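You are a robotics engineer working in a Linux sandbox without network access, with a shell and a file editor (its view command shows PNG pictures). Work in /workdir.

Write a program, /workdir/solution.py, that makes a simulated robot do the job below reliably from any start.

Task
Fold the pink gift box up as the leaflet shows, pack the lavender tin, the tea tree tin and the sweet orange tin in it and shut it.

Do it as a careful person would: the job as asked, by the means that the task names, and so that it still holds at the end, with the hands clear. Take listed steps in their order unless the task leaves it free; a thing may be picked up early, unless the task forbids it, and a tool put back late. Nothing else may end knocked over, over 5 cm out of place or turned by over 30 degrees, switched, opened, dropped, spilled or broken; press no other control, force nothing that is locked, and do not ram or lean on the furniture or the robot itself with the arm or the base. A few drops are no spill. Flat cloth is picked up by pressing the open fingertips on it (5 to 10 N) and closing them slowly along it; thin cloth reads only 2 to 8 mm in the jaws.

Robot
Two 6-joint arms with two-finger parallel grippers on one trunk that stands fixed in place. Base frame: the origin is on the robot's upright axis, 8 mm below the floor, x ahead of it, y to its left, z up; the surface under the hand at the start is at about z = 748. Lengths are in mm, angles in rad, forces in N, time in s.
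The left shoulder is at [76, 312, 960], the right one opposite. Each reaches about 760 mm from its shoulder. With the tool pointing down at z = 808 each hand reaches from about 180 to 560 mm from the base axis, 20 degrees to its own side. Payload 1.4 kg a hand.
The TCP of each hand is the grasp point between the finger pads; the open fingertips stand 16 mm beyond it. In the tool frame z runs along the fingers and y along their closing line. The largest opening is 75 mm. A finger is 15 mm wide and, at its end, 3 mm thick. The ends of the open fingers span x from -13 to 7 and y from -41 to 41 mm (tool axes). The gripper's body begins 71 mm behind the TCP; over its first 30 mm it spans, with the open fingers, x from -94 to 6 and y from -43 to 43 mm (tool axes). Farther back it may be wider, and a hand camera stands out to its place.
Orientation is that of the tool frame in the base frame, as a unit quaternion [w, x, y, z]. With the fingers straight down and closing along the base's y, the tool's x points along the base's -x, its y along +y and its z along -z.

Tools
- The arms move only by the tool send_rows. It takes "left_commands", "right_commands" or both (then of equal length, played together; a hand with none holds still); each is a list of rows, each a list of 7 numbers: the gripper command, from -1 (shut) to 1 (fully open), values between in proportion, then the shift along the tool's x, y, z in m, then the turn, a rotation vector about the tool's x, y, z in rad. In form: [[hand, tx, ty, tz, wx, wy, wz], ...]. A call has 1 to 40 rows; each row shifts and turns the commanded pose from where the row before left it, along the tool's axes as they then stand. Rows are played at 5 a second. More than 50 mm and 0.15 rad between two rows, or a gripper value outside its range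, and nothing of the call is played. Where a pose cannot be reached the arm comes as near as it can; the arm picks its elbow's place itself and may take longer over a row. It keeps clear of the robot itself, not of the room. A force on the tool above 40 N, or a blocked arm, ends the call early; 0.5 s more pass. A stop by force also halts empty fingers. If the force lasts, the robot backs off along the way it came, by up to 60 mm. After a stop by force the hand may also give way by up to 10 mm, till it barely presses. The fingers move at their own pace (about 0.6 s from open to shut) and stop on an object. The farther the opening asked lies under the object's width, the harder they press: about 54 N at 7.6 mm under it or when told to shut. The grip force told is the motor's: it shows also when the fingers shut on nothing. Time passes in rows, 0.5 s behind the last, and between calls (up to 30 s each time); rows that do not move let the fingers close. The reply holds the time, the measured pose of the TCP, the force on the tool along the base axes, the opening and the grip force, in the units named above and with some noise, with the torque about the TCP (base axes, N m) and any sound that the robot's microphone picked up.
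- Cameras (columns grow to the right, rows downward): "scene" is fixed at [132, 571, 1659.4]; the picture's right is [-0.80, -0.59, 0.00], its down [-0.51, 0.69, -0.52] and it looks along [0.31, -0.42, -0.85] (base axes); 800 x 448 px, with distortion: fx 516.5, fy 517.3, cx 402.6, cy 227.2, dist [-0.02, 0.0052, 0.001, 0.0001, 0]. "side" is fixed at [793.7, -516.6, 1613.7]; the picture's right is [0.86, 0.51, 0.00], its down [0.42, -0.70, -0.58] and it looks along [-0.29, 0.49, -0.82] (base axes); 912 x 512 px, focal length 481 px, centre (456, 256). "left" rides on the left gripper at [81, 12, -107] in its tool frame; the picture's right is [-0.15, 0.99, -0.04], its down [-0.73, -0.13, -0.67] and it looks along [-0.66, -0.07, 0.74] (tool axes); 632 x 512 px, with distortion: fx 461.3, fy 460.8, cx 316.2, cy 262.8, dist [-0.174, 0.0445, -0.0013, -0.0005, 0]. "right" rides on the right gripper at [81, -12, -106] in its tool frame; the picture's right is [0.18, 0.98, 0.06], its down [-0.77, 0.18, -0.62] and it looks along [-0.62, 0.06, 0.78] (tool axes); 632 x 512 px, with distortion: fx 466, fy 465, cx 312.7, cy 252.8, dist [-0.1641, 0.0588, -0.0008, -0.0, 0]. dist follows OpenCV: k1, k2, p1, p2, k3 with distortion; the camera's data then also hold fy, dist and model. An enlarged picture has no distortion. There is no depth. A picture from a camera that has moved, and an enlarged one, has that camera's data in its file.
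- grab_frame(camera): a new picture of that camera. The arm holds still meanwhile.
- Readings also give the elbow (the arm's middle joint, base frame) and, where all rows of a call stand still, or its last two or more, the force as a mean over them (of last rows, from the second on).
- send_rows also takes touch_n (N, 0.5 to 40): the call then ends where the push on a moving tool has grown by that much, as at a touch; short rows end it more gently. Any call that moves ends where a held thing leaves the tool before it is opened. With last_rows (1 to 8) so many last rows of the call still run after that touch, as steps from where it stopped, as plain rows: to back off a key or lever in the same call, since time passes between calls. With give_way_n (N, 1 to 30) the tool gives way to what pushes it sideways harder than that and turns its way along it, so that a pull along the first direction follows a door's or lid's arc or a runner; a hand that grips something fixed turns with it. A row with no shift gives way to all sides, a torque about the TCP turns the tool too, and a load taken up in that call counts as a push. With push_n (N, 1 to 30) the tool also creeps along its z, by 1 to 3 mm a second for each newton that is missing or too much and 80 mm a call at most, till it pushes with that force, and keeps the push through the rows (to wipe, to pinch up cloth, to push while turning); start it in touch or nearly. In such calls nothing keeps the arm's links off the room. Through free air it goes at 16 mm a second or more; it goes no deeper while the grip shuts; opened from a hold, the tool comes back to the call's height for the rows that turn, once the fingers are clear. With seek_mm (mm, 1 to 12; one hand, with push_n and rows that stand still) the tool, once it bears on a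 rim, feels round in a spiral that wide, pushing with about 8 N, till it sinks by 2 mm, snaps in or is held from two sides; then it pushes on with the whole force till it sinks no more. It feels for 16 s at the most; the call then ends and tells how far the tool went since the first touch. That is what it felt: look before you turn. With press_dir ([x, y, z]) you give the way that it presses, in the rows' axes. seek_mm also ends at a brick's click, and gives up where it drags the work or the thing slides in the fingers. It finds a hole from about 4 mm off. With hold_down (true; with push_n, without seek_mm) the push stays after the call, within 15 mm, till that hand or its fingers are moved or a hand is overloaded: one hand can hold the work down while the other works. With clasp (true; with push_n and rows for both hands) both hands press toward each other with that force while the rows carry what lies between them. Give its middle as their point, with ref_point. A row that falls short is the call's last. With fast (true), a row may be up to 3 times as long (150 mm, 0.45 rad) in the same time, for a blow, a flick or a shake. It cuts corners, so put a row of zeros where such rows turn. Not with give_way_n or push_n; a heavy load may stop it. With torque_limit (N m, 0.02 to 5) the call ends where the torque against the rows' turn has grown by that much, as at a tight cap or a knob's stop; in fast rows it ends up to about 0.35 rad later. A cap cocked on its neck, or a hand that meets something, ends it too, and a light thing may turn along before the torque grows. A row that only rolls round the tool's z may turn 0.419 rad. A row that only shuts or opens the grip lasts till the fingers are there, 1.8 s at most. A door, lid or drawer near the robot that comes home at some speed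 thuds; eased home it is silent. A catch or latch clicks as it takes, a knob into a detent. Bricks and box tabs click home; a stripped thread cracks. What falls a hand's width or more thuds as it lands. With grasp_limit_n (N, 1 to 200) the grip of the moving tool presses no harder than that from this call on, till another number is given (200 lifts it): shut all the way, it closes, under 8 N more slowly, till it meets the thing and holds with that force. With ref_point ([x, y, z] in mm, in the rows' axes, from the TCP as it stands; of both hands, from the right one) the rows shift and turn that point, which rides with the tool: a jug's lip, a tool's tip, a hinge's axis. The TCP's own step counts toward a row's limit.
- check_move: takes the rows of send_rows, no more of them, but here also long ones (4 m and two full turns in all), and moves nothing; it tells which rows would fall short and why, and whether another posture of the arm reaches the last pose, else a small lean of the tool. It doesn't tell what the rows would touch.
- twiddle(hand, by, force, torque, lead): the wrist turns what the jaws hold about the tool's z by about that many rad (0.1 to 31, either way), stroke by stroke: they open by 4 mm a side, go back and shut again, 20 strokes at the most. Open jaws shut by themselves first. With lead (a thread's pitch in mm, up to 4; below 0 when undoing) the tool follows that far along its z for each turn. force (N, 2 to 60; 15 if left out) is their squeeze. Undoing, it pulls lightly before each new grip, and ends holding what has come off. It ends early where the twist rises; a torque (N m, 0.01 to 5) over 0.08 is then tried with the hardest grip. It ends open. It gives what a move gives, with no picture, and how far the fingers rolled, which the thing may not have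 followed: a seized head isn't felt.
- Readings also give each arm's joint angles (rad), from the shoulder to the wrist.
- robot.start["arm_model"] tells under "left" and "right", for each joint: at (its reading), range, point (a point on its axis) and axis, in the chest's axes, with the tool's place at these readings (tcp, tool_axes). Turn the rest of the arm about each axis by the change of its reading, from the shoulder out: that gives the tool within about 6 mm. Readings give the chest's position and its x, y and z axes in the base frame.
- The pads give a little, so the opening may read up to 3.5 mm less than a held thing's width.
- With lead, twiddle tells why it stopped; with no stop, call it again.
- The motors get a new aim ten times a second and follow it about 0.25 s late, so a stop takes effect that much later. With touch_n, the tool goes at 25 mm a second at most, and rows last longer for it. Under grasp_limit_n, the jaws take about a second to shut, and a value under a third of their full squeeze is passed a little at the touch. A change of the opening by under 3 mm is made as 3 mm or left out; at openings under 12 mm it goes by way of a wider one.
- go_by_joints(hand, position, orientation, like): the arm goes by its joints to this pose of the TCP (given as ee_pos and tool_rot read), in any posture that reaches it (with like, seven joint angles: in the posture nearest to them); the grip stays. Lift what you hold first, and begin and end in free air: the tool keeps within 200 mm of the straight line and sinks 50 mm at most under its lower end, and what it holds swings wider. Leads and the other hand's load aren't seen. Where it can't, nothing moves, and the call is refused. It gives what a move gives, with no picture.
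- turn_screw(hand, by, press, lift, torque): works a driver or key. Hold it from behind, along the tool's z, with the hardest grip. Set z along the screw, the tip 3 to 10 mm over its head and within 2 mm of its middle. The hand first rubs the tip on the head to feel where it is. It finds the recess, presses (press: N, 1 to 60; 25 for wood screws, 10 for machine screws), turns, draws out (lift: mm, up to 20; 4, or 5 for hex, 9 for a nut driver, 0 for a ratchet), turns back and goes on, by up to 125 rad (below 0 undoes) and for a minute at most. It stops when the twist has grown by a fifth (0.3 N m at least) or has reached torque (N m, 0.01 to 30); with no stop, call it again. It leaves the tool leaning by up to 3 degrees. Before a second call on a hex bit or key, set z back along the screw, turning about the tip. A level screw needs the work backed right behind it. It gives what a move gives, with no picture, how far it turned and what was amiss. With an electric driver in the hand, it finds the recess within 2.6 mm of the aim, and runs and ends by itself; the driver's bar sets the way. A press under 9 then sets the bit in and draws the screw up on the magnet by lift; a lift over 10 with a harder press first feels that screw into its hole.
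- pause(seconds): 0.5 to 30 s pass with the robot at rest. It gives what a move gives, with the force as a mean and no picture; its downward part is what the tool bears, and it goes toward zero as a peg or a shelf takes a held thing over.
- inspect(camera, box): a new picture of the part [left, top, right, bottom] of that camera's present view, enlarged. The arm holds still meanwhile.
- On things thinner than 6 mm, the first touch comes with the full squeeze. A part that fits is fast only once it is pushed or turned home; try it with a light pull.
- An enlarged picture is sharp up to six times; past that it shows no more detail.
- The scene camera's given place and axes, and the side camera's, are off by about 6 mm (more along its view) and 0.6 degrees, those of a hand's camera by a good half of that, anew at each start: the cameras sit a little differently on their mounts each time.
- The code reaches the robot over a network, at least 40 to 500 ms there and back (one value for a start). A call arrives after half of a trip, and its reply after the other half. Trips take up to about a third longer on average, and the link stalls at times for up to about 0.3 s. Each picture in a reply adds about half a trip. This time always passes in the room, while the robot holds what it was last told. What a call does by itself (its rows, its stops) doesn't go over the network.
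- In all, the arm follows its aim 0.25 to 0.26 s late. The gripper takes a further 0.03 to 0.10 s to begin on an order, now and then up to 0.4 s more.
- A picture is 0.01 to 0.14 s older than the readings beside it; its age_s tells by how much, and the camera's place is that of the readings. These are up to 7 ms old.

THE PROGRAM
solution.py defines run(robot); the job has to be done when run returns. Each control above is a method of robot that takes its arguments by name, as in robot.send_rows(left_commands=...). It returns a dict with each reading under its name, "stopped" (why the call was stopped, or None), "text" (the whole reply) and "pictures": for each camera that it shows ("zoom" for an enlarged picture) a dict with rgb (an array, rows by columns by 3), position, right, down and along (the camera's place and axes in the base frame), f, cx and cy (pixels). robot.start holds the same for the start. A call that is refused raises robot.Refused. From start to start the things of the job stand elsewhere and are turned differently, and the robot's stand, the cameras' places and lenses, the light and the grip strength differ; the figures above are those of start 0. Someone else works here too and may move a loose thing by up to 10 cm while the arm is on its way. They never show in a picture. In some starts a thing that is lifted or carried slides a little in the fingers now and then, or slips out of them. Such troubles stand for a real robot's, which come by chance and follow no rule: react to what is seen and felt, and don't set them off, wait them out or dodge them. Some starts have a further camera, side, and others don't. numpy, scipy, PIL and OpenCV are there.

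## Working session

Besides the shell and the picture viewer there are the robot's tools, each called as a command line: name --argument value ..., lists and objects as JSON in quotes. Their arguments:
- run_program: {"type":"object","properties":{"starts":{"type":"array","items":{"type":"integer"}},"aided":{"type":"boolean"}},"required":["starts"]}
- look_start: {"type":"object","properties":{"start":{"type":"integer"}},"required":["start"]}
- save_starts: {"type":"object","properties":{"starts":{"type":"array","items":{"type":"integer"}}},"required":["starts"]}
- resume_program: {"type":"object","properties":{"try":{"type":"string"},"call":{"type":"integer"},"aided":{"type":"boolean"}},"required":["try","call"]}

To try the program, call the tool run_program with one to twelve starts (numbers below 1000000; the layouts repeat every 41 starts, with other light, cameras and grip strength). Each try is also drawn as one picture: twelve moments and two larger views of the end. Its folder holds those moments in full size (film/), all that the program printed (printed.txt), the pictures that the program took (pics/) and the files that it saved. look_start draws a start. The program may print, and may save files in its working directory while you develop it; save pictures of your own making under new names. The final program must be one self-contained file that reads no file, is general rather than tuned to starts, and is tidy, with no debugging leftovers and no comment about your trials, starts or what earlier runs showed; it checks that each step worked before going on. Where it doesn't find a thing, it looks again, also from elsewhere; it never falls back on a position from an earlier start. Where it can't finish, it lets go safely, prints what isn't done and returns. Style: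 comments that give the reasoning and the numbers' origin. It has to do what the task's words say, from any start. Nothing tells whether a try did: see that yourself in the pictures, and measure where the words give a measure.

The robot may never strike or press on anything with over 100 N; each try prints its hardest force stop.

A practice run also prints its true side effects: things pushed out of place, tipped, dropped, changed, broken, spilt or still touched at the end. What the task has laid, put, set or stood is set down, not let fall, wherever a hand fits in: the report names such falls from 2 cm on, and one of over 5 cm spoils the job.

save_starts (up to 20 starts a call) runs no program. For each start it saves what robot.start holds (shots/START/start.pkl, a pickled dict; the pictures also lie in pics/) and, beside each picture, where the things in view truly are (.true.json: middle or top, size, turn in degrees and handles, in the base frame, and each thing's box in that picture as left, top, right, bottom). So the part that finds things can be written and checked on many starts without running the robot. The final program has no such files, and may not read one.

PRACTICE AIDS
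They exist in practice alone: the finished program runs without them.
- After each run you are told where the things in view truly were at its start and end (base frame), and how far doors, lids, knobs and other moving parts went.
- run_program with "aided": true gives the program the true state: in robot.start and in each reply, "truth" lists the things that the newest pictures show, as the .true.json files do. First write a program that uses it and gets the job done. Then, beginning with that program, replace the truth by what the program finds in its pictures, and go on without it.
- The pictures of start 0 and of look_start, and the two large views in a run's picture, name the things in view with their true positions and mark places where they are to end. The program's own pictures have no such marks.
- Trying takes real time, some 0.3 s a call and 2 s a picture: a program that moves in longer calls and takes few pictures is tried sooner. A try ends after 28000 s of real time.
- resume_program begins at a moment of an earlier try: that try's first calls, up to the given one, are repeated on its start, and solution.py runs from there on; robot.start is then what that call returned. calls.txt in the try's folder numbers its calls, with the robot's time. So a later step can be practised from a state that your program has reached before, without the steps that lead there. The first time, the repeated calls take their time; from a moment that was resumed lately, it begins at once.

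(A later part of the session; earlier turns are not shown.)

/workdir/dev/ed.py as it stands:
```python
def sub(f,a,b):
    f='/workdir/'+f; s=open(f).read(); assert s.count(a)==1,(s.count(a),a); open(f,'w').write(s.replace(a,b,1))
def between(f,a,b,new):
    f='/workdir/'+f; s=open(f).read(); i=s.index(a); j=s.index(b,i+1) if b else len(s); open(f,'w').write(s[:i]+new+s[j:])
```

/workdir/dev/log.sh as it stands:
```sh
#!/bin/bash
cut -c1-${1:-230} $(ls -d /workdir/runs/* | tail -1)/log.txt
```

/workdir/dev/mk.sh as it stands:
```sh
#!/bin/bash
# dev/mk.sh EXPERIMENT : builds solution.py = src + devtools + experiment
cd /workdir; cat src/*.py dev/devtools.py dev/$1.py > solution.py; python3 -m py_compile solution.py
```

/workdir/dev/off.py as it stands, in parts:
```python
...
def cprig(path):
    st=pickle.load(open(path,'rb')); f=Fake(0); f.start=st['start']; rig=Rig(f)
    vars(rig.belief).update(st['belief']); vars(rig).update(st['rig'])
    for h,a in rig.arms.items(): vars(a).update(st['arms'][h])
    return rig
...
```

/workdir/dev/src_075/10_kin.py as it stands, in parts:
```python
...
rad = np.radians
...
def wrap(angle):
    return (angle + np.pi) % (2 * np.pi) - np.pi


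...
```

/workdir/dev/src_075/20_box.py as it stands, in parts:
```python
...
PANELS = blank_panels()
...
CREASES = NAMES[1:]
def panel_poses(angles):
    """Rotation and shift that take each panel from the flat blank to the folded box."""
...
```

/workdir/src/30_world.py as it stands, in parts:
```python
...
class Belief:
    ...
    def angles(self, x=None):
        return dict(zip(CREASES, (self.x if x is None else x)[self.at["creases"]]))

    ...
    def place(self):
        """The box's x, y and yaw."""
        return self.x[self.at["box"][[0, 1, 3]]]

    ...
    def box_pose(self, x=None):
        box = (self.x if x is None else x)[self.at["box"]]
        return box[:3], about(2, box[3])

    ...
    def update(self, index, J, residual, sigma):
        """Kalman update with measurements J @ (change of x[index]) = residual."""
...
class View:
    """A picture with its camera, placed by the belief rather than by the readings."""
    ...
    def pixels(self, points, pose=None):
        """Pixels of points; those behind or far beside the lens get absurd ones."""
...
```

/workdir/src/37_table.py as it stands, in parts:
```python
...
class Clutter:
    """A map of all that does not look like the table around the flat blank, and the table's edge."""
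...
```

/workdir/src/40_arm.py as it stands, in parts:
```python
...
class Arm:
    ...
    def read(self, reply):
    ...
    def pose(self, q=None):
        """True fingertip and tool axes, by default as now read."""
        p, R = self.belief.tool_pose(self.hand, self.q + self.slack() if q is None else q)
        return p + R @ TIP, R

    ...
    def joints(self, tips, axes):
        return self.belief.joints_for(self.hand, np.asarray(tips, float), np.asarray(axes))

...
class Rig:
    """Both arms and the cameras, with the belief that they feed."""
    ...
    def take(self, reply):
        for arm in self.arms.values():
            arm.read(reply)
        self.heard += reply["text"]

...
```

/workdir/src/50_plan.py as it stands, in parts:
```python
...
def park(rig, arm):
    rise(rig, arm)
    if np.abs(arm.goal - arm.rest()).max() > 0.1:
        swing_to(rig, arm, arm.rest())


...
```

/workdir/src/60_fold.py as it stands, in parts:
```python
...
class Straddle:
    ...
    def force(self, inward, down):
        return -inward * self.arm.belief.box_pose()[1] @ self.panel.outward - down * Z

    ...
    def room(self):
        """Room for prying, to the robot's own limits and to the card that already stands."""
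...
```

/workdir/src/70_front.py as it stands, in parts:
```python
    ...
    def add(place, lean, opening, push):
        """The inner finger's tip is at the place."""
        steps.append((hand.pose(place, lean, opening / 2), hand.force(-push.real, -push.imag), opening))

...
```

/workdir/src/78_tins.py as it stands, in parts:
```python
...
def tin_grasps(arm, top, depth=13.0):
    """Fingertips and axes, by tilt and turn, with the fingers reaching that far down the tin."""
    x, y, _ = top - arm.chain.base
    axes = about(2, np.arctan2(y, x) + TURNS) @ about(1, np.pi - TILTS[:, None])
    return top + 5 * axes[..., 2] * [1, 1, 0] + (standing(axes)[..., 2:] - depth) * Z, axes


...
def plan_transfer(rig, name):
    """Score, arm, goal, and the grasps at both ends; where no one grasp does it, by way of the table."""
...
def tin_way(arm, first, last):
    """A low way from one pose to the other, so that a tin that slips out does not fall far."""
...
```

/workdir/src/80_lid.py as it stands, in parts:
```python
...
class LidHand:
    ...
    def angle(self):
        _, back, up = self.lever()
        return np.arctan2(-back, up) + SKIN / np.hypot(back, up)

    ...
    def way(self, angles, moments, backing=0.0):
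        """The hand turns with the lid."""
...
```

```bash
cd /workdir && cp dev/devtools.py dev/devtools_old.py && cat > dev/devtools.py <<'EOF'


# ---- dev only ----
import pickle, time, traceback, sys
from PIL import Image
np.set_printoptions(precision=1,suppress=True,linewidth=220)
_out=open('log.txt','w'); _det=open('detail.txt','w')
def D(*a): print(*a,file=_det,flush=True)
def P(*a): print(*a,file=_out,flush=True); D(*a)
TRUTH={}; VIEWS=[]; MOVES=[]; QUIET={'swing_to','rise','park'}
SHORT={'right side':'side+','left side':'side-','right front ear':'front ear+','left front ear':'front ear-','right back ear':'back ear+','left back ear':'back ear-','front wall':'front','wall top':'top','inner wall':'inner','back wall':'back','lid':'lid','lid flap':'flap','right lid wing':'wing+','left lid wing':'wing-'}
class Spy:
    def __init__(s,robot):
        s._r=robot; s.start=robot.start; s.Refused=robot.Refused; s.n=0; s.t=0; s.fresh=set(); s.note(robot.start)
    def note(s,r):
        if 'truth' in r: s.fresh=set()
        for t in r.get('truth',[]):
            k=SHORT.get(t['name'][14:],t['name']); TRUTH[k]=t; s.fresh.add(k)
        s.t=r.get('time_s',s.t); s.last=r
    def __getattr__(s,k):
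        def f(**kw):
            s.n+=1
            try: r=getattr(s._r,k)(**kw)
            except s.Refused as e: P('   REFUSED',s.n,k,str(e)[:200]); raise
            s.note(r)
            if k in('send_rows','go_by_joints','pause'):
                ex=[l for l in r['text'].split('\n') if not l.startswith(('left_','right_','chest','time','right joints','left joints','stops so far'))]
                if ex: P('   !!',s.n,' | '.join(ex)[:160])
            return r
        return f
def true_box(fresh=None):
    b=TRUTH['pink gift box']; c=np.array(b['centre'],float); yaw=rad(b['yaw'])
    ks=[k for k in CREASES if k in TRUTH and (fresh is None or k in fresh) and k in('side+','side-','front','back','lid','flap','inner','top')]
    if len(ks)>2 and not b.get('tilt'):
        ps=panel_poses(tangles()); A=np.array([np.zeros(3)]+[ps[k][0]@PANELS[k].pivot+ps[k][1] for k in ks])@[1,1j,0]; B=np.array([c]+[TRUTH[k]['pivot'] for k in ks])@[1,1j,0]
        y=np.angle(np.sum((B-B.mean())*np.conj(A-A.mean()))); yaw+=np.clip(wrap(y-yaw),-.009,.009); m=B.mean()-A.mean()*np.exp(1j*yaw); c[:2]+=np.clip([m.real-c[0],m.imag-c[1]],-.5,.5)
    return np.r_[c,yaw]
def tangles(): return {k:rad(TRUTH[k]['now']) for k in CREASES if k in TRUTH}
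def short(k): return k.replace('front ear','fe').replace('back ear','be').replace('side','s').replace('wing','w')
_last={}
def tstate(rig,full=False):
    if 'pink gift box' not in TRUTH: return ''
    b=TRUTH['pink gift box']
    now={'box':f"{[int(v) for v in b['centre']]},{b['yaw']%360:.0f},t{b.get('tilt')}",**{short(k):f"{TRUTH[k]['now']+0:.0f}".replace('-0','0') for k in CREASES if k in TRUTH}}
    out=' '.join(f'{k}={v}' for k,v in now.items() if (v!='0' if full else _last.get(k,'0')!=v)); _last.update(now); return out
def inbox(rig,p):
    o,R=rig.belief.box_pose(); return (p-o)@R
def S(rig,name): D(f'{rig.robot.n} {rig.robot.t:.0f}s ==',name,tstate(rig,True))
def fmt(v): return ','.join(f'{a:.0f}' if abs(a)>9.9 else f'{a:.1f}' for a in v)
_play=Rig.play; PEAK={}
def play(rig,moves,*args,**kw):
    f=sys._getframe(1)
    while f.f_code.co_name in('move','shove','travel'): f=f.f_back
    try: _play(rig,moves,*args,**kw)
    finally:
        MOVES.extend((rig.robot.n,f.f_code.co_name,a.hand,a.goal,a.q,a.heading,a.force,a.command) for a in moves)
        a=list(moves)[0]; ts=tstate(rig); B=rig.belief.box_pose()[1]
        for k,v in tangles().items(): PEAK[k]=max(PEAK.get(k,-9),v)
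        if ts or f.f_code.co_name not in QUIET: D(rig.robot.n,f.f_code.co_name.replace('experiment',''),a.hand[0],fmt(inbox(rig,a.pose()[0])),'err',fmt((a.pose()[0]-a.pose(a.goal)[0])@B),'F',fmt(a.force@B),*(['open',a.opening,a.squeeze] if 1<a.opening<74 else []),ts)
Rig.play=play
_view=Rig.view; KEEP=True
def view(rig,camera,box=None):
    v=_view(rig,camera,box); d=dict(vars(v)); d.pop('belief'); d.pop('smooth'); d.pop('pink')
    if KEEP: VIEWS.append(dict(view=d,n=rig.robot.n,who=sys._getframe(1).f_code.co_name,x=rig.belief.x.copy(),P=rig.belief.P.copy(),truth=dict(TRUTH),fresh=set(rig.robot.fresh),q={h:a.q for h,a in rig.arms.items()},opening={h:a.opening for h,a in rig.arms.items()},tbox=true_box(rig.robot.fresh) if 'pink gift box' in TRUTH else None))
    return v
Rig.view=view
_seen={}
def compare(rig,full=False):
    b=rig.belief; pl=b.place(); A={k:np.degrees(v) for k,v in b.angles().items()}
    out=f'at {pl[0]:.0f},{pl[1]:.0f},{np.degrees(pl[2])%360:.0f}'; T=None
    if 'pink gift box' in TRUTH:
        tb=true_box(rig.robot.fresh); e=b.x[b.at['box']]-tb; e[3]=np.degrees(wrap(e[3])); out+=' e('+','.join(f'{v:.0f}' for v in e).replace('-0','0')+')'; T={k:np.degrees(v) for k,v in tangles().items()}
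    for k in CREASES:
        t=T.get(k,0) if T else A[k]; old=_seen.get(k,(0,0))
        if full and abs(t)>1 or abs(old[0]-A[k])>2.5 or abs(old[1]-t)>2.5:
            out+=f' {short(k)}={A[k]:.0f}'+(f'/{t:.0f}' if abs(t-A[k])>1.5 else '')+(f'^{np.degrees(PEAK[k]):.0f}' if k in PEAK and np.degrees(PEAK[k])>max(t,old[1])+8 else ''); _seen[k]=A[k],t
    PEAK.clear(); return out
_observe=observe
def observe(rig):
    n=rig.robot.n
    try: _observe(rig)
    finally: P(f'  {rig.robot.n} {rig.robot.t:.0f}s obs[{rig.robot.n-n}]',compare(rig))
_perform=perform
def perform(plan):
    loc=plan.gi_frame.f_locals; rig=loc['rig']; name=plan.__name__; args=[(fmt(np.r_[v[:2],np.degrees(v[2])]) if k=='goal' else f'{np.degrees(v):.0f}' if k=='angle' else short(str(v))) for k,v in loc.items() if k!='rig']
    def spy():
        sc=next(plan); loc=plan.gi_frame.f_locals; P(rig.robot.n,name.upper(),*args,f'score {sc:.0f}'); yield sc
        next(plan,None)
    _perform(spy())
_glance=glance
def glance(rig,arm):
    p=inbox(rig,arm.pose()[0]); _glance(rig,arm); D(rig.robot.n,'glance',arm.hand[0],fmt(inbox(rig,arm.pose()[0])-p))
def checkpoint(rig,name):
    r=rig.robot; rig.take(r.pause(seconds=.5)); b=rig.belief
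    state=dict(belief={k:v for k,v in vars(b).items() if k not in('chains','clutter')},clutter=b.clutter and {k:v for k,v in vars(b.clutter).items() if k!='belief'},arms={h:{k:v for k,v in vars(a).items() if k not in('belief','chain')} for h,a in rig.arms.items()},start=START,truth=TRUTH,n=r.n,rig={k:v for k,v in vars(rig).items() if k not in('robot','belief','arms','left','right')})
    pickle.dump(state,open(f'cp_{name}.pkl','wb')); D('CHECKPOINT',name,r.n); open('cps.txt','a').write(f'{name} {r.n}\n')
def restore(rig,st):
    vars(rig.belief).update(st['belief']); vars(rig).update(st['rig'])
    if st.get('clutter'):
        c=rig.belief.clutter=Clutter.__new__(Clutter); vars(c).update(st['clutter']); c.belief=rig.belief
    for h,a in rig.arms.items(): vars(a).update(st['arms'][h])
_attempt=attempt; CPS=True
def attempt(rig,step,*details):
    if CPS: checkpoint(rig,f'{rig.robot.n+1}')
    _attempt(rig,step,*details)
def snap(rig,name,cam='side',at=(0,0,20),w=170):
    v=View(rig.belief,cam,PICS[cam]); o,R=rig.belief.box_pose(); c=o+R@np.array(at,float); u=v.pixels(c); w=w*v.focal[0]/np.linalg.norm(c-v.position)
    r=rig.robot.inspect(camera=cam,box=[int(u[0]-w),int(u[1]-w*.56),int(u[0]+w),int(u[1]+w*.56)])
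    Image.fromarray(r['pictures']['zoom']['rgb']).save(f's{rig.robot.n:04d}_{name}.png')
def tinerr(rig):
    return ' '.join(f"{k[:3]} {fmt(v)}"+(f" e({fmt(v-np.array(TRUTH[k].get('top',TRUTH[k].get('centre'))))})" if k in TRUTH else '') for k,v in rig.belief.tins.items())
RESUME=None; FIRST=0; LAST=99
def experiment(rig):
    for name,stage in STAGES[FIRST:LAST]:
        t=time.time(); stage(rig); P(f'## {rig.robot.n} {rig.robot.t:.0f}s {stage.__name__} done ({time.time()-t:.0f}s real)',*([compare(rig),tinerr(rig)] if stage in(survey,pack_tins) else []))
    for arm in rig.arms.values(): park(rig,arm)
def run(robot):
    global PICS,START
    spy=Spy(robot)
    if RESUME:
        st=pickle.load(open(RESUME,'rb')); spy.start=st['start']; TRUTH.update({**st['truth'],**TRUTH}); spy.n=st['n']
    START=spy.start; PICS=START['pictures']; rig=Rig(spy)
    if RESUME: restore(rig,st); compare(rig)
    try: experiment(rig)
    except Exception as e:
        P('EXC',repr(e)[:300],[f'{f.name}:{f.lineno}' for f in traceback.extract_tb(e.__traceback__)][2:]); D(traceback.format_exc())
    P('END',rig.robot.n,compare(rig,True)); pickle.dump((START,VIEWS),open('views.pkl','wb')); pickle.dump(MOVES,open('moves.pkl','wb'))
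SPLIT=0
_follow=follow
def follow(rig,way,**kw):
    if not SPLIT: return _follow(rig,way,**kw)
    for i in range(0,len(way.tips),SPLIT): _follow(rig,way[i:i+SPLIT],**kw)
EOF
echo "" > dev/full.py; cat dev/off.py; df -h /workdir | tail -1; du -sh runs; python3 -c "
import json;d=json.load(open([f for f in __import__('glob').glob('shots/3/pics/*scene*.true.json')][0]));print([t for t in (d if isinstance(d,list) else d['things']) if 'tin' in t['name']][:1])"; dev/mk.sh full
```

```text
import sys,glob; sys.path.insert(0,'/workdir/dev')
import util,pickle,time
from PIL import Image
exec(''.join(open(f).read() for f in sorted(glob.glob('/workdir/src/*.py'))))
np.set_printoptions(precision=2,suppress=True,linewidth=200)
class Fake:
    Refused=Exception
    def __init__(s,n): s.start=util.start(n)
def offrig(n,box=True):
    rig=Rig(Fake(n))
    if box:
        t=util.truth(n)['pink gift box']; rig.belief.reset(rig.belief.at['box'],np.r_[t['centre'],rad(t['yaw'])],[.4,.4,.4,.006])
    return rig
def cprig(path):
    st=pickle.load(open(path,'rb')); f=Fake(0); f.start=st['start']; rig=Rig(f)
    vars(rig.belief).update(st['belief']); vars(rig).update(st['rig'])
    for h,a in rig.arms.items(): vars(a).update(st['arms'][h])
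    return rig
def loadviews(run):
    start,vs=pickle.load(open(glob.glob(f'/workdir/runs/{run}*/views.pkl')[0],'rb')); out=[]
    for d in vs:
        b=Belief(start); b.x,b.P=d['x'].copy(),d['P'].copy(); v=View.__new__(View); vars(v).update(d['view']); v.belief=b
        v.smooth=cv2.GaussianBlur(v.rgb.astype(np.float32),(0,0),0.8); v.d=d; out.append(v); v.pink=pinkness(v.smooth)
        if not hasattr(v,'hidden'): v.hidden=cv2.dilate(cv2.erode(((v.smooth.max(2)<70)&(np.ptp(v.smooth,axis=2)<20)).astype(np.uint8),np.ones((9,9))),np.ones((19,19)))
    return out
def truesync(v):
    b=v.belief; b.reset(b.at['box'][[0,1,3]],v.d['tbox'][[0,1,3]],[.4,.4,.003])
    for k in CREASES:
        if k in v.d['truth']: b.reset(b.crease(k),rad(v.d['truth'][k]['now']),0)
def P(*a): pass
def drawm(view):
    I=view.rgb.copy()
    for u,w in zip(*getattr(view,'matched',([],[]))): cv2.circle(I,(int(round(u[0])),int(round(u[1]))),1,(0,255,0) if w>.4 else (0,0,255),-1)
    return I
def sheet(ims,c=3,w=520,out='/workdir/pics/w.png'):
    ims=[Image.fromarray(i) for i in ims]; ims=[i.resize((w,int(w*i.height/i.width)),Image.LANCZOS) for i in ims]; h=max(i.height for i in ims)
    W=Image.new('RGB',(c*w,h*((len(ims)+c-1)//c)))
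    for k,i in enumerate(ims): W.paste(i,(k%c*w,k//c*h))
    W.save(out)
/dev/vda        252G  3.2G   78G   4% /
1.7G	runs
[{'name': 'lavender tin', 'centre': [368.0, 188.0, 763.0], 'size': [50.0, 50.0, 17.0], 'yaw': 4.0, 'tilt': 0, 'foot_top_z': [754.0, 771.0], 'box': [352, 219, 369, 234]}]
```

run_program --starts '[3]' --aided true

```text
start 3: the program ran to its end; ended at 1838 s after 1317 calls; force stops 1, the hardest at 40 N; side effects: none; picture: runs/076_start3/film.png
truly, at the start (base frame, mm): pink gift box middle [377.0, -166.0, 751.0], turned 171.0 degrees; lavender tin middle [368.0, 188.0, 763.0], turned 4.0 degrees; pink gift box inside top [376.0, -168.0, 752.0], turned 171.0 degrees; tea tree tin middle [371.0, 263.0, 763.0], turned -170.0 degrees; sweet orange tin middle [359.0, 119.0, 763.0], turned 153.0 degrees; tin tray middle [370.0, 193.0, 755.0], turned -16.0 degrees; pink gift box right side middle [258.0, -147.0, 751.0], turned to 0.0 degrees (shut 90.0, open 0.0); pink gift box right front ear middle [272.0, -61.0, 751.0], turned to -0.0 degrees (shut 90.0, open 0.0); pink gift box front wall middle [390.0, -81.0, 751.0], turned to -0.0 degrees (shut 90.0, open 0.0); pink gift box wall top middle [395.0, -54.0, 751.0], turned to -0.0 degrees (shut 90.0, open 0.0); pink gift box inner wall middle [399.0, -28.0, 751.0], turned to -0.0 degrees (shut 90.0, open 0.0); pink gift box right back ear middle [244.0, -231.0, 751.0], turned to 0.0 degrees (shut 90.0, open 0.0); pink gift box back wall middle [363.0, -251.0, 751.0], turned to -0.0 degrees (shut 90.0, open 0.0); pink gift box left side middle [496.0, -185.0, 751.0], turned to 0.0 degrees (shut 90.0, open 0.0); pink gift box left front ear middle [510.0,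 -99.0, 751.0], turned to -0.0 degrees (shut 90.0, open 0.0); pink gift box right lid wing middle [241.0, -315.0, 751.0], turned to 0.0 degrees (shut 90.0, open 0.0)
truly, at the end (base frame, mm): pink gift box middle [389.0, -95.0, 751.0], turned 174.0 degrees; lavender tin middle [356.0, 187.0, 763.0], turned 9.0 degrees; pink gift box inside top [389.0, -96.0, 753.0], turned 174.0 degrees; tea tree tin middle [371.0, 263.0, 763.0], turned -170.0 degrees; sweet orange tin middle [358.0, 118.0, 763.0], turned 153.0 degrees; tin tray middle [369.0, 193.0, 755.0], turned -16.0 degrees; pink gift box lid flap middle [371.0, -269.0, 875.0], turned to 73.5 degrees (shut 90.0, open 0.0); pink gift box right lid wing middle [284.0, -215.0, 835.0], turned to 89.8 degrees (shut 90.0, open 0.0); pink gift box lid middle [374.0, -235.0, 820.0], turned to 0.3 degrees (shut 90.0, open 0.0); pink gift box wall top middle [396.0, -37.0, 800.0], turned to 78.7 degrees (shut 90.0, open 0.0); pink gift box right front ear middle [329.0, -29.0, 775.0], turned to 89.6 degrees (shut 90.0, open 0.0); pink gift box front wall middle [396.0, -33.0, 775.0], turned to 89.5 degrees (shut 90.0, open 0.0); pink gift box inner wall middle [395.0, -40.0, 777.0], turned to 100.2 degrees (shut 90.0, open 0.0); pink gift box left lid wing middle [466.0, -235.0, 835.0], turned to 91.2 degrees (shut 90.0, open 0.0); pink gift box left front ear middle [463.0, -44.0, 775.0], turned to 89.6 degrees (shut 90.0, open 0.0); pink gift box right side middle [293.0, -84.0, 775.0], turned to 89.9 degrees (shut 90.0, open 0.0)
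truly, parts that move: pink gift box right side turns from 90 (shut) to 0 (open) degrees: 0 at the start, 0 to 159.1 on the way, 89.9 at the end; pink gift box right front ear turns from 90 (shut) to 0 (open) degrees: -0 at the start, -72.7 to 136.1 on the way, 89.6 at the end; pink gift box front wall turns from 90 (shut) to 0 (open) degrees: -0 at the start, -2.6 to 90.5 on the way, 89.5 at the end; pink gift box wall top turns from 90 (shut) to 0 (open) degrees: -0 at the start, -0 to 97.4 on the way, 78.7 at the end; pink gift box inner wall turns from 90 (shut) to 0 (open) degrees: -0 at the start, -0 to 109.6 on the way, 100.2 at the end; pink gift box right back ear turns from 90 (shut) to 0 (open) degrees: 0 at the start, -72.7 to 156.6 on the way, 88 at the end; pink gift box back wall turns from 90 (shut) to 0 (open) degrees: -0 at the start, -1.1 to 90.5 on the way, 40.8 at the end; pink gift box left side turns from 90 (shut) to 0 (open) degrees: 0 at the start, 0 to 154.5 on the way, 89.8 at the end
trouble: right hand would fall short: row 3, 4, 5 (row 3: joint 4 at its end (1 is at the shoulder); short by 12.0 mm and 0.035 rad; another posture of the arm reaches the last pose)
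trouble: the left hand cannot reach along its way
trouble: the left hand cannot reach along its way
trouble: the left hand cannot reach along its way
trouble: the left hand cannot reach along its way
trouble: the left hand cannot reach along its way
trouble: the left hand cannot reach along its way
trouble: the left hand cannot reach along its way
trouble: the left hand cannot reach along its way
```

```bash
cd /workdir; dev/log.sh 170
```

```text
## 68 120s survey done (83s real) at 374,-164,171 e(-3,3,-3,0) swe 357,123,767 e(-2.1,3.8,3.5) tea 367,269,766 e(-3.8,6.4,2.8) lav 365,193,764 e(-3.4,5.2,0.7)
69 RAISE_PANEL s- 163 score 19
  99 164s obs[10] at 364,-164,171 e(-3,1,-4,0) s-=18/22^44
100 RAISE_PANEL s- 163 score 22
  126 203s obs[4] at 364,-162,171 e(-1,2,-4,0) s-=80^112
127 RAISE_PANEL s- 163 score 20
  151 237s obs[4] at 362,-162,171 e(-2,2,-4,0) s-=90^144 fe-=-28 be-=-28
152 CARRY 385,-135,178 score 24
  169 259s obs[4] at 385,-137,177 e(-2,2,-4,0)
169 RAISE_PANEL s+ 163 score 17
   !! 185 stopped (right hand): the force on the tool passed its limit at 40 N (the readings are from after the stop); the commanded pose is now the measured one
TROUBLE right hand would fall short: row 3, 4, 5 (row 3: joint 4 at its end (1 is at the shoulder); short by 12.0 mm and 0.035 rad; another posture of the arm reaches the
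  196 283s obs[4] at 392,-137,177 e(-3,3,-4,0) s+=26^57
197 RAISE_PANEL s+ 163 score 14
  221 316s obs[4] at 393,-138,177 e(-2,1,-4,0) s+=82^139
222 RAISE_PANEL s+ 173 score 11
  246 350s obs[4] at 394,-137,177 e(-3,2,-4,0) s+=92^146 fe+=-37 be+=-38
## 246 350s fold_sides done (223s real)
247 FOLD_EAR fe+ score 55
  289 417s obs[6] at 393,-137,177 e(-4,3,-5,0) s+=87 fe+=88
290 FOLD_EAR fe- score 22
  330 476s obs[6] at 392,-137,177 e(-5,4,-5,0) s-=86 fe-=15
331 FOLD_EAR fe- score 37
  375 541s obs[8] at 392,-137,177 e(-4,3,-5,0) fe-=89
376 FOLD_EAR be+ score 53
  424 601s obs[6] at 393,-137,177 e(-4,4,-6,0) be+=88
425 FOLD_EAR be- score 51
  465 661s obs[6] at 393,-137,177 e(-4,4,-6,0) be-=87
## 465 661s fold_ears done (331s real)
466 CARRY 385,-165,178 score 24
  487 686s obs[4] at 387,-164,178 e(-3,2,-6,0)
487 RAISE_PANEL inner 50 score 16
  517 734s obs[10] at 386,-179,179 e(-5,3,-6,0) top=0/5^16 inner=24/15^38 fe-=79
518 CARRY 395,-150,170 score 24
  537 758s obs[4] at 394,-153,170 e(-3,3,-6,0)
537 ROLL_FRONT score 14
  595 830s obs[12] at 392,-152,170 e(-5,3,-6,0) front=89 top=52/75 inner=61/104 s+=91 s-=90 fe+=80/90 fe-=79/90
596 ROLL_FRONT score 20
  652 904s obs[12] at 392,-152,170 e(-5,3,-6,0) fe+=84/90
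653 ROLL_FRONT score 20
   !! 683 heard: click, click
  697 960s obs[4] at 392,-152,170 e(-5,3,-6,0) top=80 inner=100 fe+=90 fe-=90
## 697 960s fold_front done (328s real)
698 CARRY 385,-135,178 score 25
  715 982s obs[4] at 387,-137,178 e(-5,3,-6,0)
715 RAISE_PANEL w+ 156 score 16
  741 1017s obs[4] at 398,-133,180 e(-5,2,-6,0) w+=29^68
742 RAISE_PANEL w+ 156 score 17
  766 1048s obs[4] at 398,-133,180 e(-4,2,-6,0) w+=90^155
767 CARRY 365,-195,174 score 25
  786 1073s obs[4] at 367,-194,174 e(-5,2,-6,0) fe-=96/90
786 RAISE_PANEL w- 156 score 15
  820 1123s obs[12] at 364,-192,174 e(-3,2,-6,0) w-=25/34^64
821 RAISE_PANEL w- 156 score 17
  847 1163s obs[4] at 365,-192,174 e(-3,3,-6,0) w-=92^157
848 RAISE_PANEL flap 121 score 19
  872 1199s obs[4] at 365,-190,174 e(-5,2,-6,0) flap=36^66
873 RAISE_PANEL flap 121 score 20
  897 1235s obs[4] at 366,-192,174 e(-4,2,-6,0) flap=74^126
## 897 1235s fold_lid done (289s real)
898 LIFT_BACK score 23
  944 1308s obs[12] at 365,-192,174 e(-5,3,-6,0) top=66/79 back=13^24
945 RAISE_BACK score 9
  981 1372s obs[6] at 367,-192,174 e(-3,3,-6,0) back=43
## 981 1372s fold_back done (145s real)
987 CARRY 385,-90,174 score 25
  1008 1413s obs[4] at 385,-93,174 e(-4,2,-6,0)
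1008 PACK_TIN lavender tin score 11
TROUBLE the left hand cannot reach along its way 19 ['attempt', 'perform', 'perform', 'spy', 'pack_tin', 'line']
  1045 1466s obs[14] at 385,-93,174 e(-4,2,-6,0) top=60/79
1051 PACK_TIN lavender tin score 9
TROUBLE the left hand cannot reach along its way 19 ['attempt', 'perform', 'perform', 'spy', 'pack_tin', 'line']
  1080 1512s obs[8] at 385,-92,174 e(-4,2,-6,0)
1088 PACK_TIN lavender tin score 9
TROUBLE the left hand cannot reach along its way 19 ['attempt', 'perform', 'perform', 'spy', 'pack_tin', 'line']
  1117 1560s obs[8] at 385,-92,174 e(-4,2,-6,0)
1125 PACK_TIN lavender tin score 9
TROUBLE the left hand cannot reach along its way 19 ['attempt', 'perform', 'perform', 'spy', 'pack_tin', 'line']
  1154 1609s obs[8] at 385,-92,174 e(-4,3,-6,0) fe-=92/90
1162 PACK_TIN lavender tin score 9
TROUBLE the left hand cannot reach along its way 19 ['attempt', 'perform', 'perform', 'spy', 'pack_tin', 'line']
  1191 1657s obs[8] at 386,-92,174 e(-4,2,-6,0)
1199 PACK_TIN lavender tin score 10
TROUBLE the left hand cannot reach along its way 19 ['attempt', 'perform', 'perform', 'spy', 'pack_tin', 'line']
  1234 1719s obs[14] at 385,-93,174 e(-4,2,-6,0)
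1240 PACK_TIN lavender tin score 10
TROUBLE the left hand cannot reach along its way 19 ['attempt', 'perform', 'perform', 'spy', 'pack_tin', 'line']
  1275 1779s obs[14] at 385,-93,174 e(-4,2,-6,0)
1281 PACK_TIN lavender tin score 10
TROUBLE the left hand cannot reach along its way 19 ['attempt', 'perform', 'perform', 'spy', 'pack_tin', 'line']
  1310 1824s obs[8] at 385,-92,174 e(-4,3,-6,0)
EXC Failed('8 tries did not do it') ['pack_tins:2305', 'achieve:2253']
END 1317 at 385,-92,174 e(-4,3,-6,0) front=88 top=62/79 inner=98/100 back=41 flap=74 s+=90 s-=90 fe+=89 fe-=92/90 be+=89 be-=87 w+=90 w-=91
```

```bash
cd /workdir/runs/076_start3 && ls -la --time-style=full-iso | grep -v cp_ | head -20; ls -la --time-style=full-iso cp_69.pkl cp_1281.pkl ../../solution.py; du -sh . pics; awk '$1>=169 && $1<=196' detail.txt | cut -c1-200
```

```text
total 378224
drwxr-xr-x  4 agent agent      4096 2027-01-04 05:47:35.211248077 +0000 .
drwxr-xr-x 85 agent agent      4096 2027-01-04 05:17:13.583171244 +0000 ..
-rw-r--r--  1 agent agent     30121 1970-01-01 00:00:00.000000000 +0000 calls.txt
-rw-r--r--  1 agent agent       260 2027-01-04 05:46:15.496845448 +0000 cps.txt
-rw-r--r--  1 agent agent     30512 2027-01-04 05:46:52.511246276 +0000 detail.txt
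drwxr-xr-x  2 agent agent      4096 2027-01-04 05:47:35.103248072 +0000 film
-rw-r--r--  1 agent agent   1401653 1970-01-01 00:00:00.000000000 +0000 film.png
-rw-r--r--  1 agent agent      5246 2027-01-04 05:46:52.511246276 +0000 log.txt
-rw-r--r--  1 agent agent    191549 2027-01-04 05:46:52.744295340 +0000 moves.pkl
drwxr-xr-x  2 agent agent     16384 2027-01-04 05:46:52.340928571 +0000 pics
-rw-r--r--  1 agent agent       583 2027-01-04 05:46:23.663245059 +0000 printed.txt
-rw-r--r--  1 agent agent    120504 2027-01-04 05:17:13.590577151 +0000 solution.py
-rw-r--r--  1 agent agent 231840135 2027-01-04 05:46:52.731246285 +0000 views.pkl
-rw-r--r-- 1 agent agent  120504 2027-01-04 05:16:55.827170495 +0000 ../../solution.py
-rw-r--r-- 1 agent agent 5078499 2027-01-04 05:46:15.496845448 +0000 cp_1281.pkl
-rw-r--r-- 1 agent agent 4873177 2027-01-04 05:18:38.174542600 +0000 cp_69.pkl
449M	.
  169 259s obs[4] at 385,-137,177 e(-2,2,-4,0)
169 RAISE_PANEL s+ 163 score 17
172 glance r -0.9,-0.2,0.0
174 sink r 113,-1.0,11 err 0.4,-1.0,-1.2 F 0.0,0.0,0.0 
176 land r 112,-0.1,-0.7 err 0.0,-0.2,-0.8 F 0.0,0.0,-2.5 
178 land r 113,-1.0,-1.1 err 0.6,-1.0,-1.2 F 0.0,0.0,-5.0 
180 pry r 114,0.4,-1.2 err 1.1,1.3,-0.2 F 0.0,0.0,-24 
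182 pry r 112,-0.3,-0.2 err 1.4,0.6,0.7 F -6.5,0.0,-24 open 69.2 13.8 box=[385, -139, 751],177,t0
184 pry r 105,1.4,24 err 5.8,2.4,3.6 F -6.5,0.0,-22 open 54.7 7.2 box=[387, -139, 751],177,t0 s+=57
185 275s == dwell box=[395, -140, 751],176,t0 s+=26 s-=89 fe-=-28 be-=-28
186 pry r 119,5.8,38 err 20,6.8,18 F -6.5,0.0,-22 open 45.6 0.0 
187 withdraw r 120,5.9,38 err 0.6,0.1,0.4 F -6.5,0.0,-22 open 45.6 0.0 
190 withdraw r 42,-42,134 err 0.5,0.3,0.3 F 0.0,0.0,0.0 
192 withdraw l 110,-525,233 err -0.0,0.4,-0.3 F 0.0,0.0,0.0 
  196 283s obs[4] at 392,-137,177 e(-3,3,-4,0) s+=26^57
```

View /workdir/runs/076_start3/film.png

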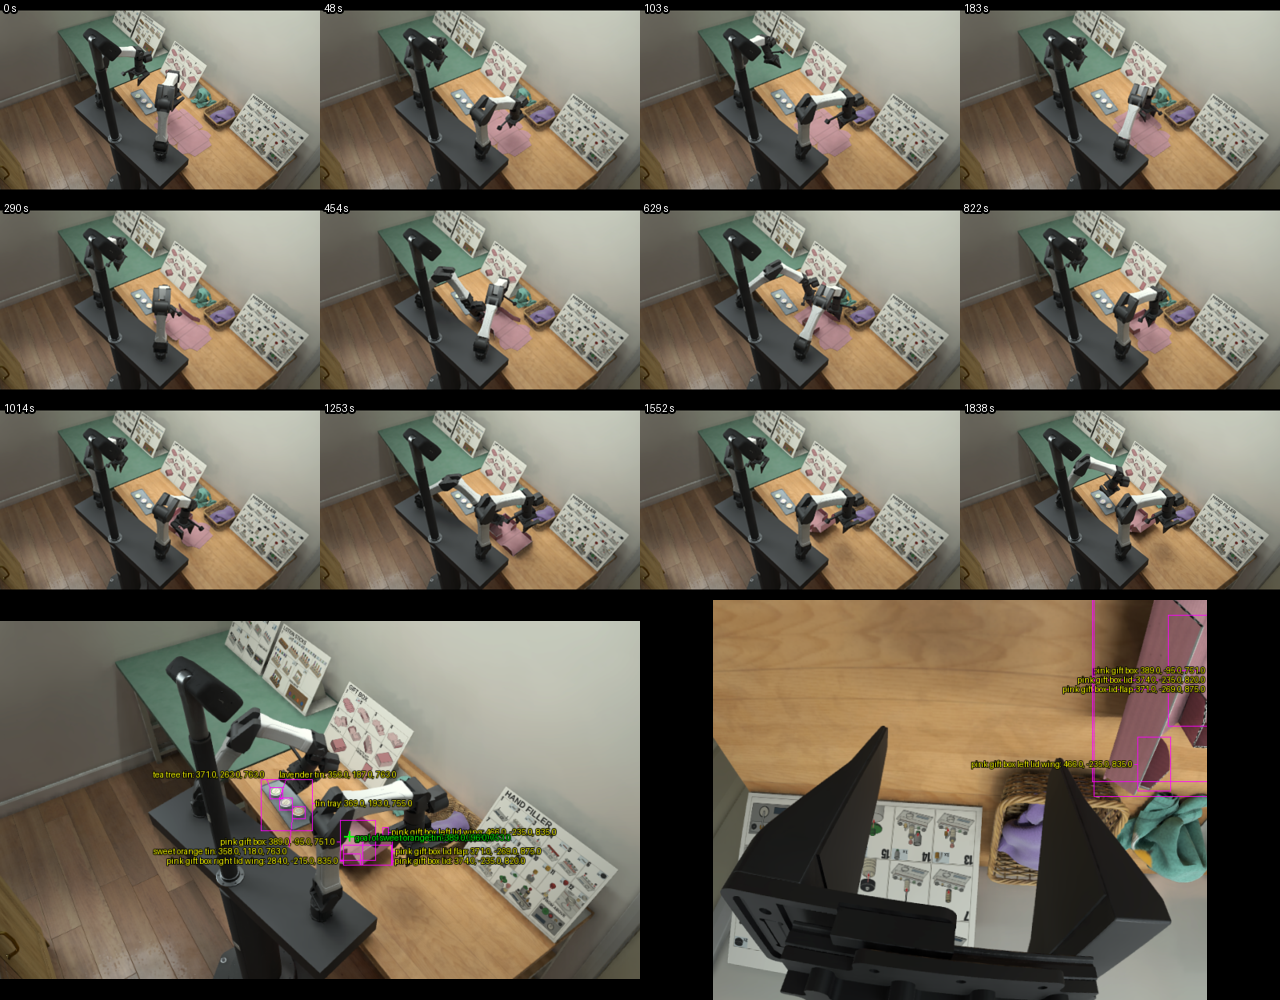

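```bash
cd /workdir/runs/076_start3 && sed -n 180,186p calls.txt | cut -c1-250; awk '$1>=290 && $1<=330' detail.txt | cut -c1-160;  awk '$1>=537 && $1<=697' detail.txt | grep -v "land\|let_go\|CHECK" | cut -c1-160
```

```text
180 268.9 s send_rows
181 269.0 s check_move
182 270.5 s send_rows
183 270.6 s check_move
184 274.4 s send_rows
185 275.2 s pause
186 275.3 s check_move
290 FOLD_EAR fe- score 22
295 glance l -0.2,0.3,0.1
297 sink l 64,-139,19 err -3.3,3.0,3.7 F 0.0,0.0,0.0 
299 land l 68,-142,2.2 err 0.4,-0.5,-0.9 F 0.0,0.0,-2.5 
301 land l 68,-142,2.1 err 0.5,0.0,-1.1 F 0.0,0.0,-5.0 
303 hold l 68,-141,2.1 err 0.2,1.4,-0.1 F 0.0,0.0,-12 
306 glance r 0.4,-0.5,0.0
308 sink r -122,-98,31 err -1.9,0.4,0.7 F 0.0,0.0,0.0 open 32.7 0.0 
310 shut r -119,-97,26 err 1.1,1.4,-3.9 F 0.0,0.0,0.0 open 2.7 9.7 box=[397, -140, 752],177,t1 front=-2 inner=1 s-=87
314 follow r -83,-100,28 err -0.8,1.0,-4.0 F 0.0,0.0,0.0 open 2.7 10.2 box=[397, -140, 751],177,t0 front=-1 inner=0 s-=86 fe-=21
316 fold_ear r -83,-100,28 err -1.1,1.4,-3.9 F 0.0,0.0,0.0 open 21.7 0.1 fe-=15
322 let_go l 67,-145,2.3 err -0.4,-1.5,0.1 F 0.0,0.0,0.0 
  330 476s obs[6] at 392,-137,177 e(-5,4,-5,0) s-=86 fe-=15
  537 758s obs[4] at 394,-153,170 e(-3,3,-6,0)
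537 ROLL_FRONT score 14
542 glance r -0.9,-0.2,0.1
544 sink r -1.6,21,16 err -0.8,1.7,0.6 F 0.0,0.0,0.0 
550 hold r 0.4,21,2.0 err 0.6,0.1,0.0 F 0.0,0.0,-20 
553 glance l 0.8,0.6,-0.0
555 sink l -13,-168,2.3 err -0.2,0.1,1.0 F 0.0,0.0,0.0 
559 follow l -11,-57,16 err 2.0,1.1,2.1 F 0.0,0.0,-3.4 open 11.8 18.7 front=90 top=69 inner=106 s+=90 s-=90 fe+=90 fe-=90
561 roll_front l -11,-58,16 err 2.5,-0.2,1.7 F 0.0,0.0,-4.0 open 8.7 34.2 top=71 inner=110
563 roll_front l -11,-57,15 err -0.2,0.5,-0.2 F 0.0,0.0,-12 open 8.7 33.7 inner=109
565 roll_front l -12,-57,16 err -0.9,1.5,1.5 F 0.0,0.0,-18 open 8.7 33.8 
567 roll_front l -11,-57,14 err 0.1,0.8,1.7 F 0.0,0.0,-22 open 8.7 34.0 
569 roll_front l -9.6,-57,13 err 1.1,0.7,3.6 F 0.0,0.0,-25 open 8.7 34.0 top=72 inner=108
571 roll_front l -8.7,-58,8.9 err 2.1,0.2,2.4 F 0.0,0.0,-27 open 8.7 33.6 top=74 inner=107
573 roll_front l -9.0,-58,8.6 err 1.7,0.3,5.1 F 0.0,0.0,-27 open 8.7 33.8 top=75 inner=105
575 roll_front l -11,-56,6.9 err -2.1,1.5,-1.7 F 0.0,0.0,0.0 open 39.5 0.1 inner=104
577 rise l 14,-75,114 err -0.3,0.9,0.7 F 0.0,0.0,0.0 open 39.5 0.1 be+=87
  595 830s obs[12] at 392,-152,170 e(-5,3,-6,0) front=89 top=52/75 inner=61/104 s+=91 s-=90 fe+=80/90 fe-=79/90
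596 ROLL_FRONT score 20
601 glance r -0.0,-0.0,-0.0
603 sink r 1.8,22,13 err 2.6,2.1,-1.8 F 0.0,0.0,0.0 
609 hold r 2.1,22,2.3 err 0.1,0.7,0.4 F 0.0,0.0,-20 
612 glance l -1.3,-0.2,0.1
614 sink l 50,-51,45 err -5.1,2.1,4.5 F 0.0,0.0,0.0 open 42.6 0.0 
616 follow l 50,-59,3.7 err -5.4,-1.1,-9.1 F 0.0,0.0,-3.4 open 11.0 1.3 top=76 inner=103
618 roll_front l 50,-59,3.5 err -5.4,-1.4,-9.2 F 0.0,0.0,-4.0 open 8.7 33.5 top=77 inner=104
620 roll_front l 49,-59,2.5 err -0.4,0.2,-1.0 F 0.0,0.0,-12 open 8.7 33.7 inner=103
622 roll_front l 49,-58,2.9 err -0.7,0.9,0.4 F 0.0,0.0,-18 open 8.7 34.0 
624 roll_front l 50,-57,2.8 err 0.1,1.8,2.3 F 0.0,0.0,-22 open 8.7 33.1 top=78
626 roll_front l 51,-58,1.7 err 1.2,1.6,4.2 F 0.0,0.0,-25 open 8.7 33.3 
628 roll_front l 50,-58,1.6 err 0.8,0.8,7.1 F 0.0,0.0,-27 open 8.7 33.2 
630 roll_front l 51,-58,0.4 err 1.1,0.6,8.9 F 0.0,0.0,-27 open 8.7 33.2 
632 roll_front l 49,-58,2.1 err -2.1,0.7,1.7 F 0.0,0.0,0.0 open 39.9 0.0 top=77 inner=102
  652 904s obs[12] at 392,-152,170 e(-5,3,-6,0) fe+=84/90
653 ROLL_FRONT score 20
658 glance r -0.0,0.0,0.0
660 sink r 1.9,21,13 err 2.7,1.2,-2.4 F 0.0,0.0,0.0 
666 hold r 1.3,21,2.3 err 0.2,-0.6,0.4 F 0.0,0.0,-20 
669 glance l 1.1,-1.5,-0.2
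671 sink l 53,-51,40 err -1.8,2.6,-0.4 F 0.0,0.0,0.0 open 42.9 0.1 
673 follow l 51,-60,3.7 err -3.9,-2.7,-9.0 F 0.0,0.0,-3.4 open 11.0 0.3 top=78 inner=101
675 roll_front l 52,-61,3.4 err -3.0,-3.0,-9.3 F 0.0,0.0,-4.0 open 8.7 32.9 top=79 inner=102
677 roll_front l 51,-60,2.3 err -0.8,1.0,-1.1 F 0.0,0.0,-12 open 8.7 33.0 
679 roll_front l 51,-59,2.7 err -0.7,1.2,0.4 F 0.0,0.0,-18 open 8.7 33.2 
681 roll_front l 51,-59,2.6 err -0.6,1.7,2.3 F 0.0,0.0,-22 open 8.7 32.9 inner=101
683 roll_front l 52,-60,1.4 err 0.5,0.8,4.1 F 0.0,0.0,-25 open 8.7 32.9 
685 roll_front l 48,-59,4.4 err -4.1,0.8,3.0 F 0.0,0.0,0.0 open 39.9 0.1 inner=100
  697 960s obs[4] at 392,-152,170 e(-5,3,-6,0) top=80 inner=100 fe+=90 fe-=90
```

```bash
cd /workdir
python3 - <<'EOF'
import sys; sys.path.insert(0,'dev')
from ed import *
sub('dev/off.py',"""    vars(rig.belief).update(st['belief']); vars(rig).update(st['rig'])
""","""    vars(rig.belief).update(st['belief']); vars(rig).update(st['rig']); rig.truth=st['truth']
    if st.get('clutter'):
        c=rig.belief.clutter=Clutter.__new__(Clutter); vars(c).update(st['clutter']); c.belief=rig.belief
""")
EOF
cat runs/076_start3/cps.txt | tr '\n' ';'; awk '$1>=1008 && $1<=1045' runs/076_start3/detail.txt | cut -c1-160
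cat > /tmp/t.py <<'EOF'
exec(open('/workdir/dev/off.py').read())
rig=cprig('/workdir/runs/076_start3/cp_1051.pkl'); b=rig.belief
name='lavender tin'
score,arm,goal,pick,put=plan_transfer(rig,name); print(score,arm.hand,goal,pick,put)
tip,axes=(p[pick] for p in tin_grasps(arm,b.tins[name])); end,last=(p[put] for p in tin_grasps(arm,goal))
w=tin_way(arm,(tip,axes),(end,last)); q,room=arm.joints(*map(np.array,zip(*w)))
print(np.c_[np.array([p for p,_ in w]),q,room][::2]); print(arm.chain.low,arm.chain.high)
EOF
python3 /tmp/t.py
```

```text
69 69;100 100;127 127;152 152;197 197;222 222;247 247;290 290;331 331;376 376;425 425;466 466;518 518;596 596;653 653;698 698;742 742;767 767;821 821;848 848;873 873;898 898;945 945;987 987;1051 1051;1088 1088;1125 1125;1162 1162;1199 1199;1240 1240;1281 1281;  1008 1413s obs[4] at 385,-93,174 e(-4,2,-6,0)
1008 PACK_TIN lavender tin score 11
1014 sink l 57,-279,44 err 2.9,2.0,-2.9 F 0.0,0.0,0.0 open 63.5 0.0 
1017 pack_tin l 55,-277,7.9 err 2.2,1.4,-0.1 F 0.0,0.0,0.0 open 63.5 0.0 
1019 shut l 56,-278,7.6 err 2.7,0.5,-0.3 F 0.0,0.0,0.0 open 48.6 29.4 
1021 withdraw l 56,-277,7.5 err 0.6,1.1,-0.1 F 0.0,0.0,0.0 open 48.6 28.8 
1023 withdraw l 56,-277,7.1 err 0.3,0.9,3.5 F 0.0,0.0,0.0 open 48.6 29.2 
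1025 withdraw l 56,-277,7.5 err 0.3,0.4,0.4 F 0.0,0.0,0.0 open 68.8 0.1 
1029 withdraw r 49,302,230 err -0.1,-0.1,0.0 F 0.0,0.0,0.0 open 30.0 0.1 
1031 withdraw r 49,303,231 err -0.4,0.2,0.5 F 0.0,0.0,0.0 open 50.2 0.1 
  1045 1466s obs[14] at 385,-93,174 e(-4,2,-6,0) top=60/79
9.0026956886754 left [ 440.84 -101.44  763.34] (np.int64(3), np.int64(1)) (np.int64(3), np.int64(10))
[[356.48 193.63 837.26  -0.24   0.28   1.99   0.88   0.45   1.69   0.37]
 [365.55 162.57 837.26  -0.33   0.3    1.98   0.77   0.45   1.38   0.68]
 [374.63 131.5  837.26  -0.41   0.32   1.95   0.67   0.41   1.08   0.87]
 [383.71 100.44 837.26  -0.48   0.36   1.89   0.59   0.35   0.8    0.94]
 [392.79  69.37 837.26  -0.55   0.42   1.82   0.55   0.27   0.54   0.99]
 [401.86  38.31 837.26  -0.62   0.49   1.72   0.54   0.18   0.29   0.99]
 [410.94   7.24 837.26  -0.68   0.57   1.58   0.58   0.09   0.05   0.96]
 [420.02 -23.82 837.26  -0.73   0.68   1.4    0.66  -0.01  -0.19   0.88]
 [429.09 -54.89 837.26  -0.77   0.82   1.16   0.79  -0.09  -0.41   0.72]
 [438.17 -85.95 837.26  -0.81   1.01   0.79   1.01  -0.17  -0.64   0.35]]
[-3.02 -1.54  0.44 -1.54 -1.54 -2.06] [2.58 2.06 3.05 1.54 1.54 2.06]
```

```bash
cd /workdir && cat >> /tmp/t.py <<'EOF'
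print(q[-3:],room[-3:]); print(arm.joints(end,last), arm.joints(end+65*Z,last))
EOF
python3 /tmp/t.py | tail -4
```

```text
[[-0.79  0.9   1.    0.88 -0.13 -0.53]
 [-0.81  1.01  0.79  1.01 -0.17 -0.64]
 [-0.83  1.22  0.39  1.24 -0.2  -0.76]] [ 0.56  0.35 -0.05]
(array([-0.83,  1.2 ,  0.76,  0.88, -0.2 , -0.76]), np.float64(0.32078051124745705)) (array([-0.83,  1.17,  0.55,  1.12, -0.2 , -0.76]), np.float64(0.11290859197713604))
```

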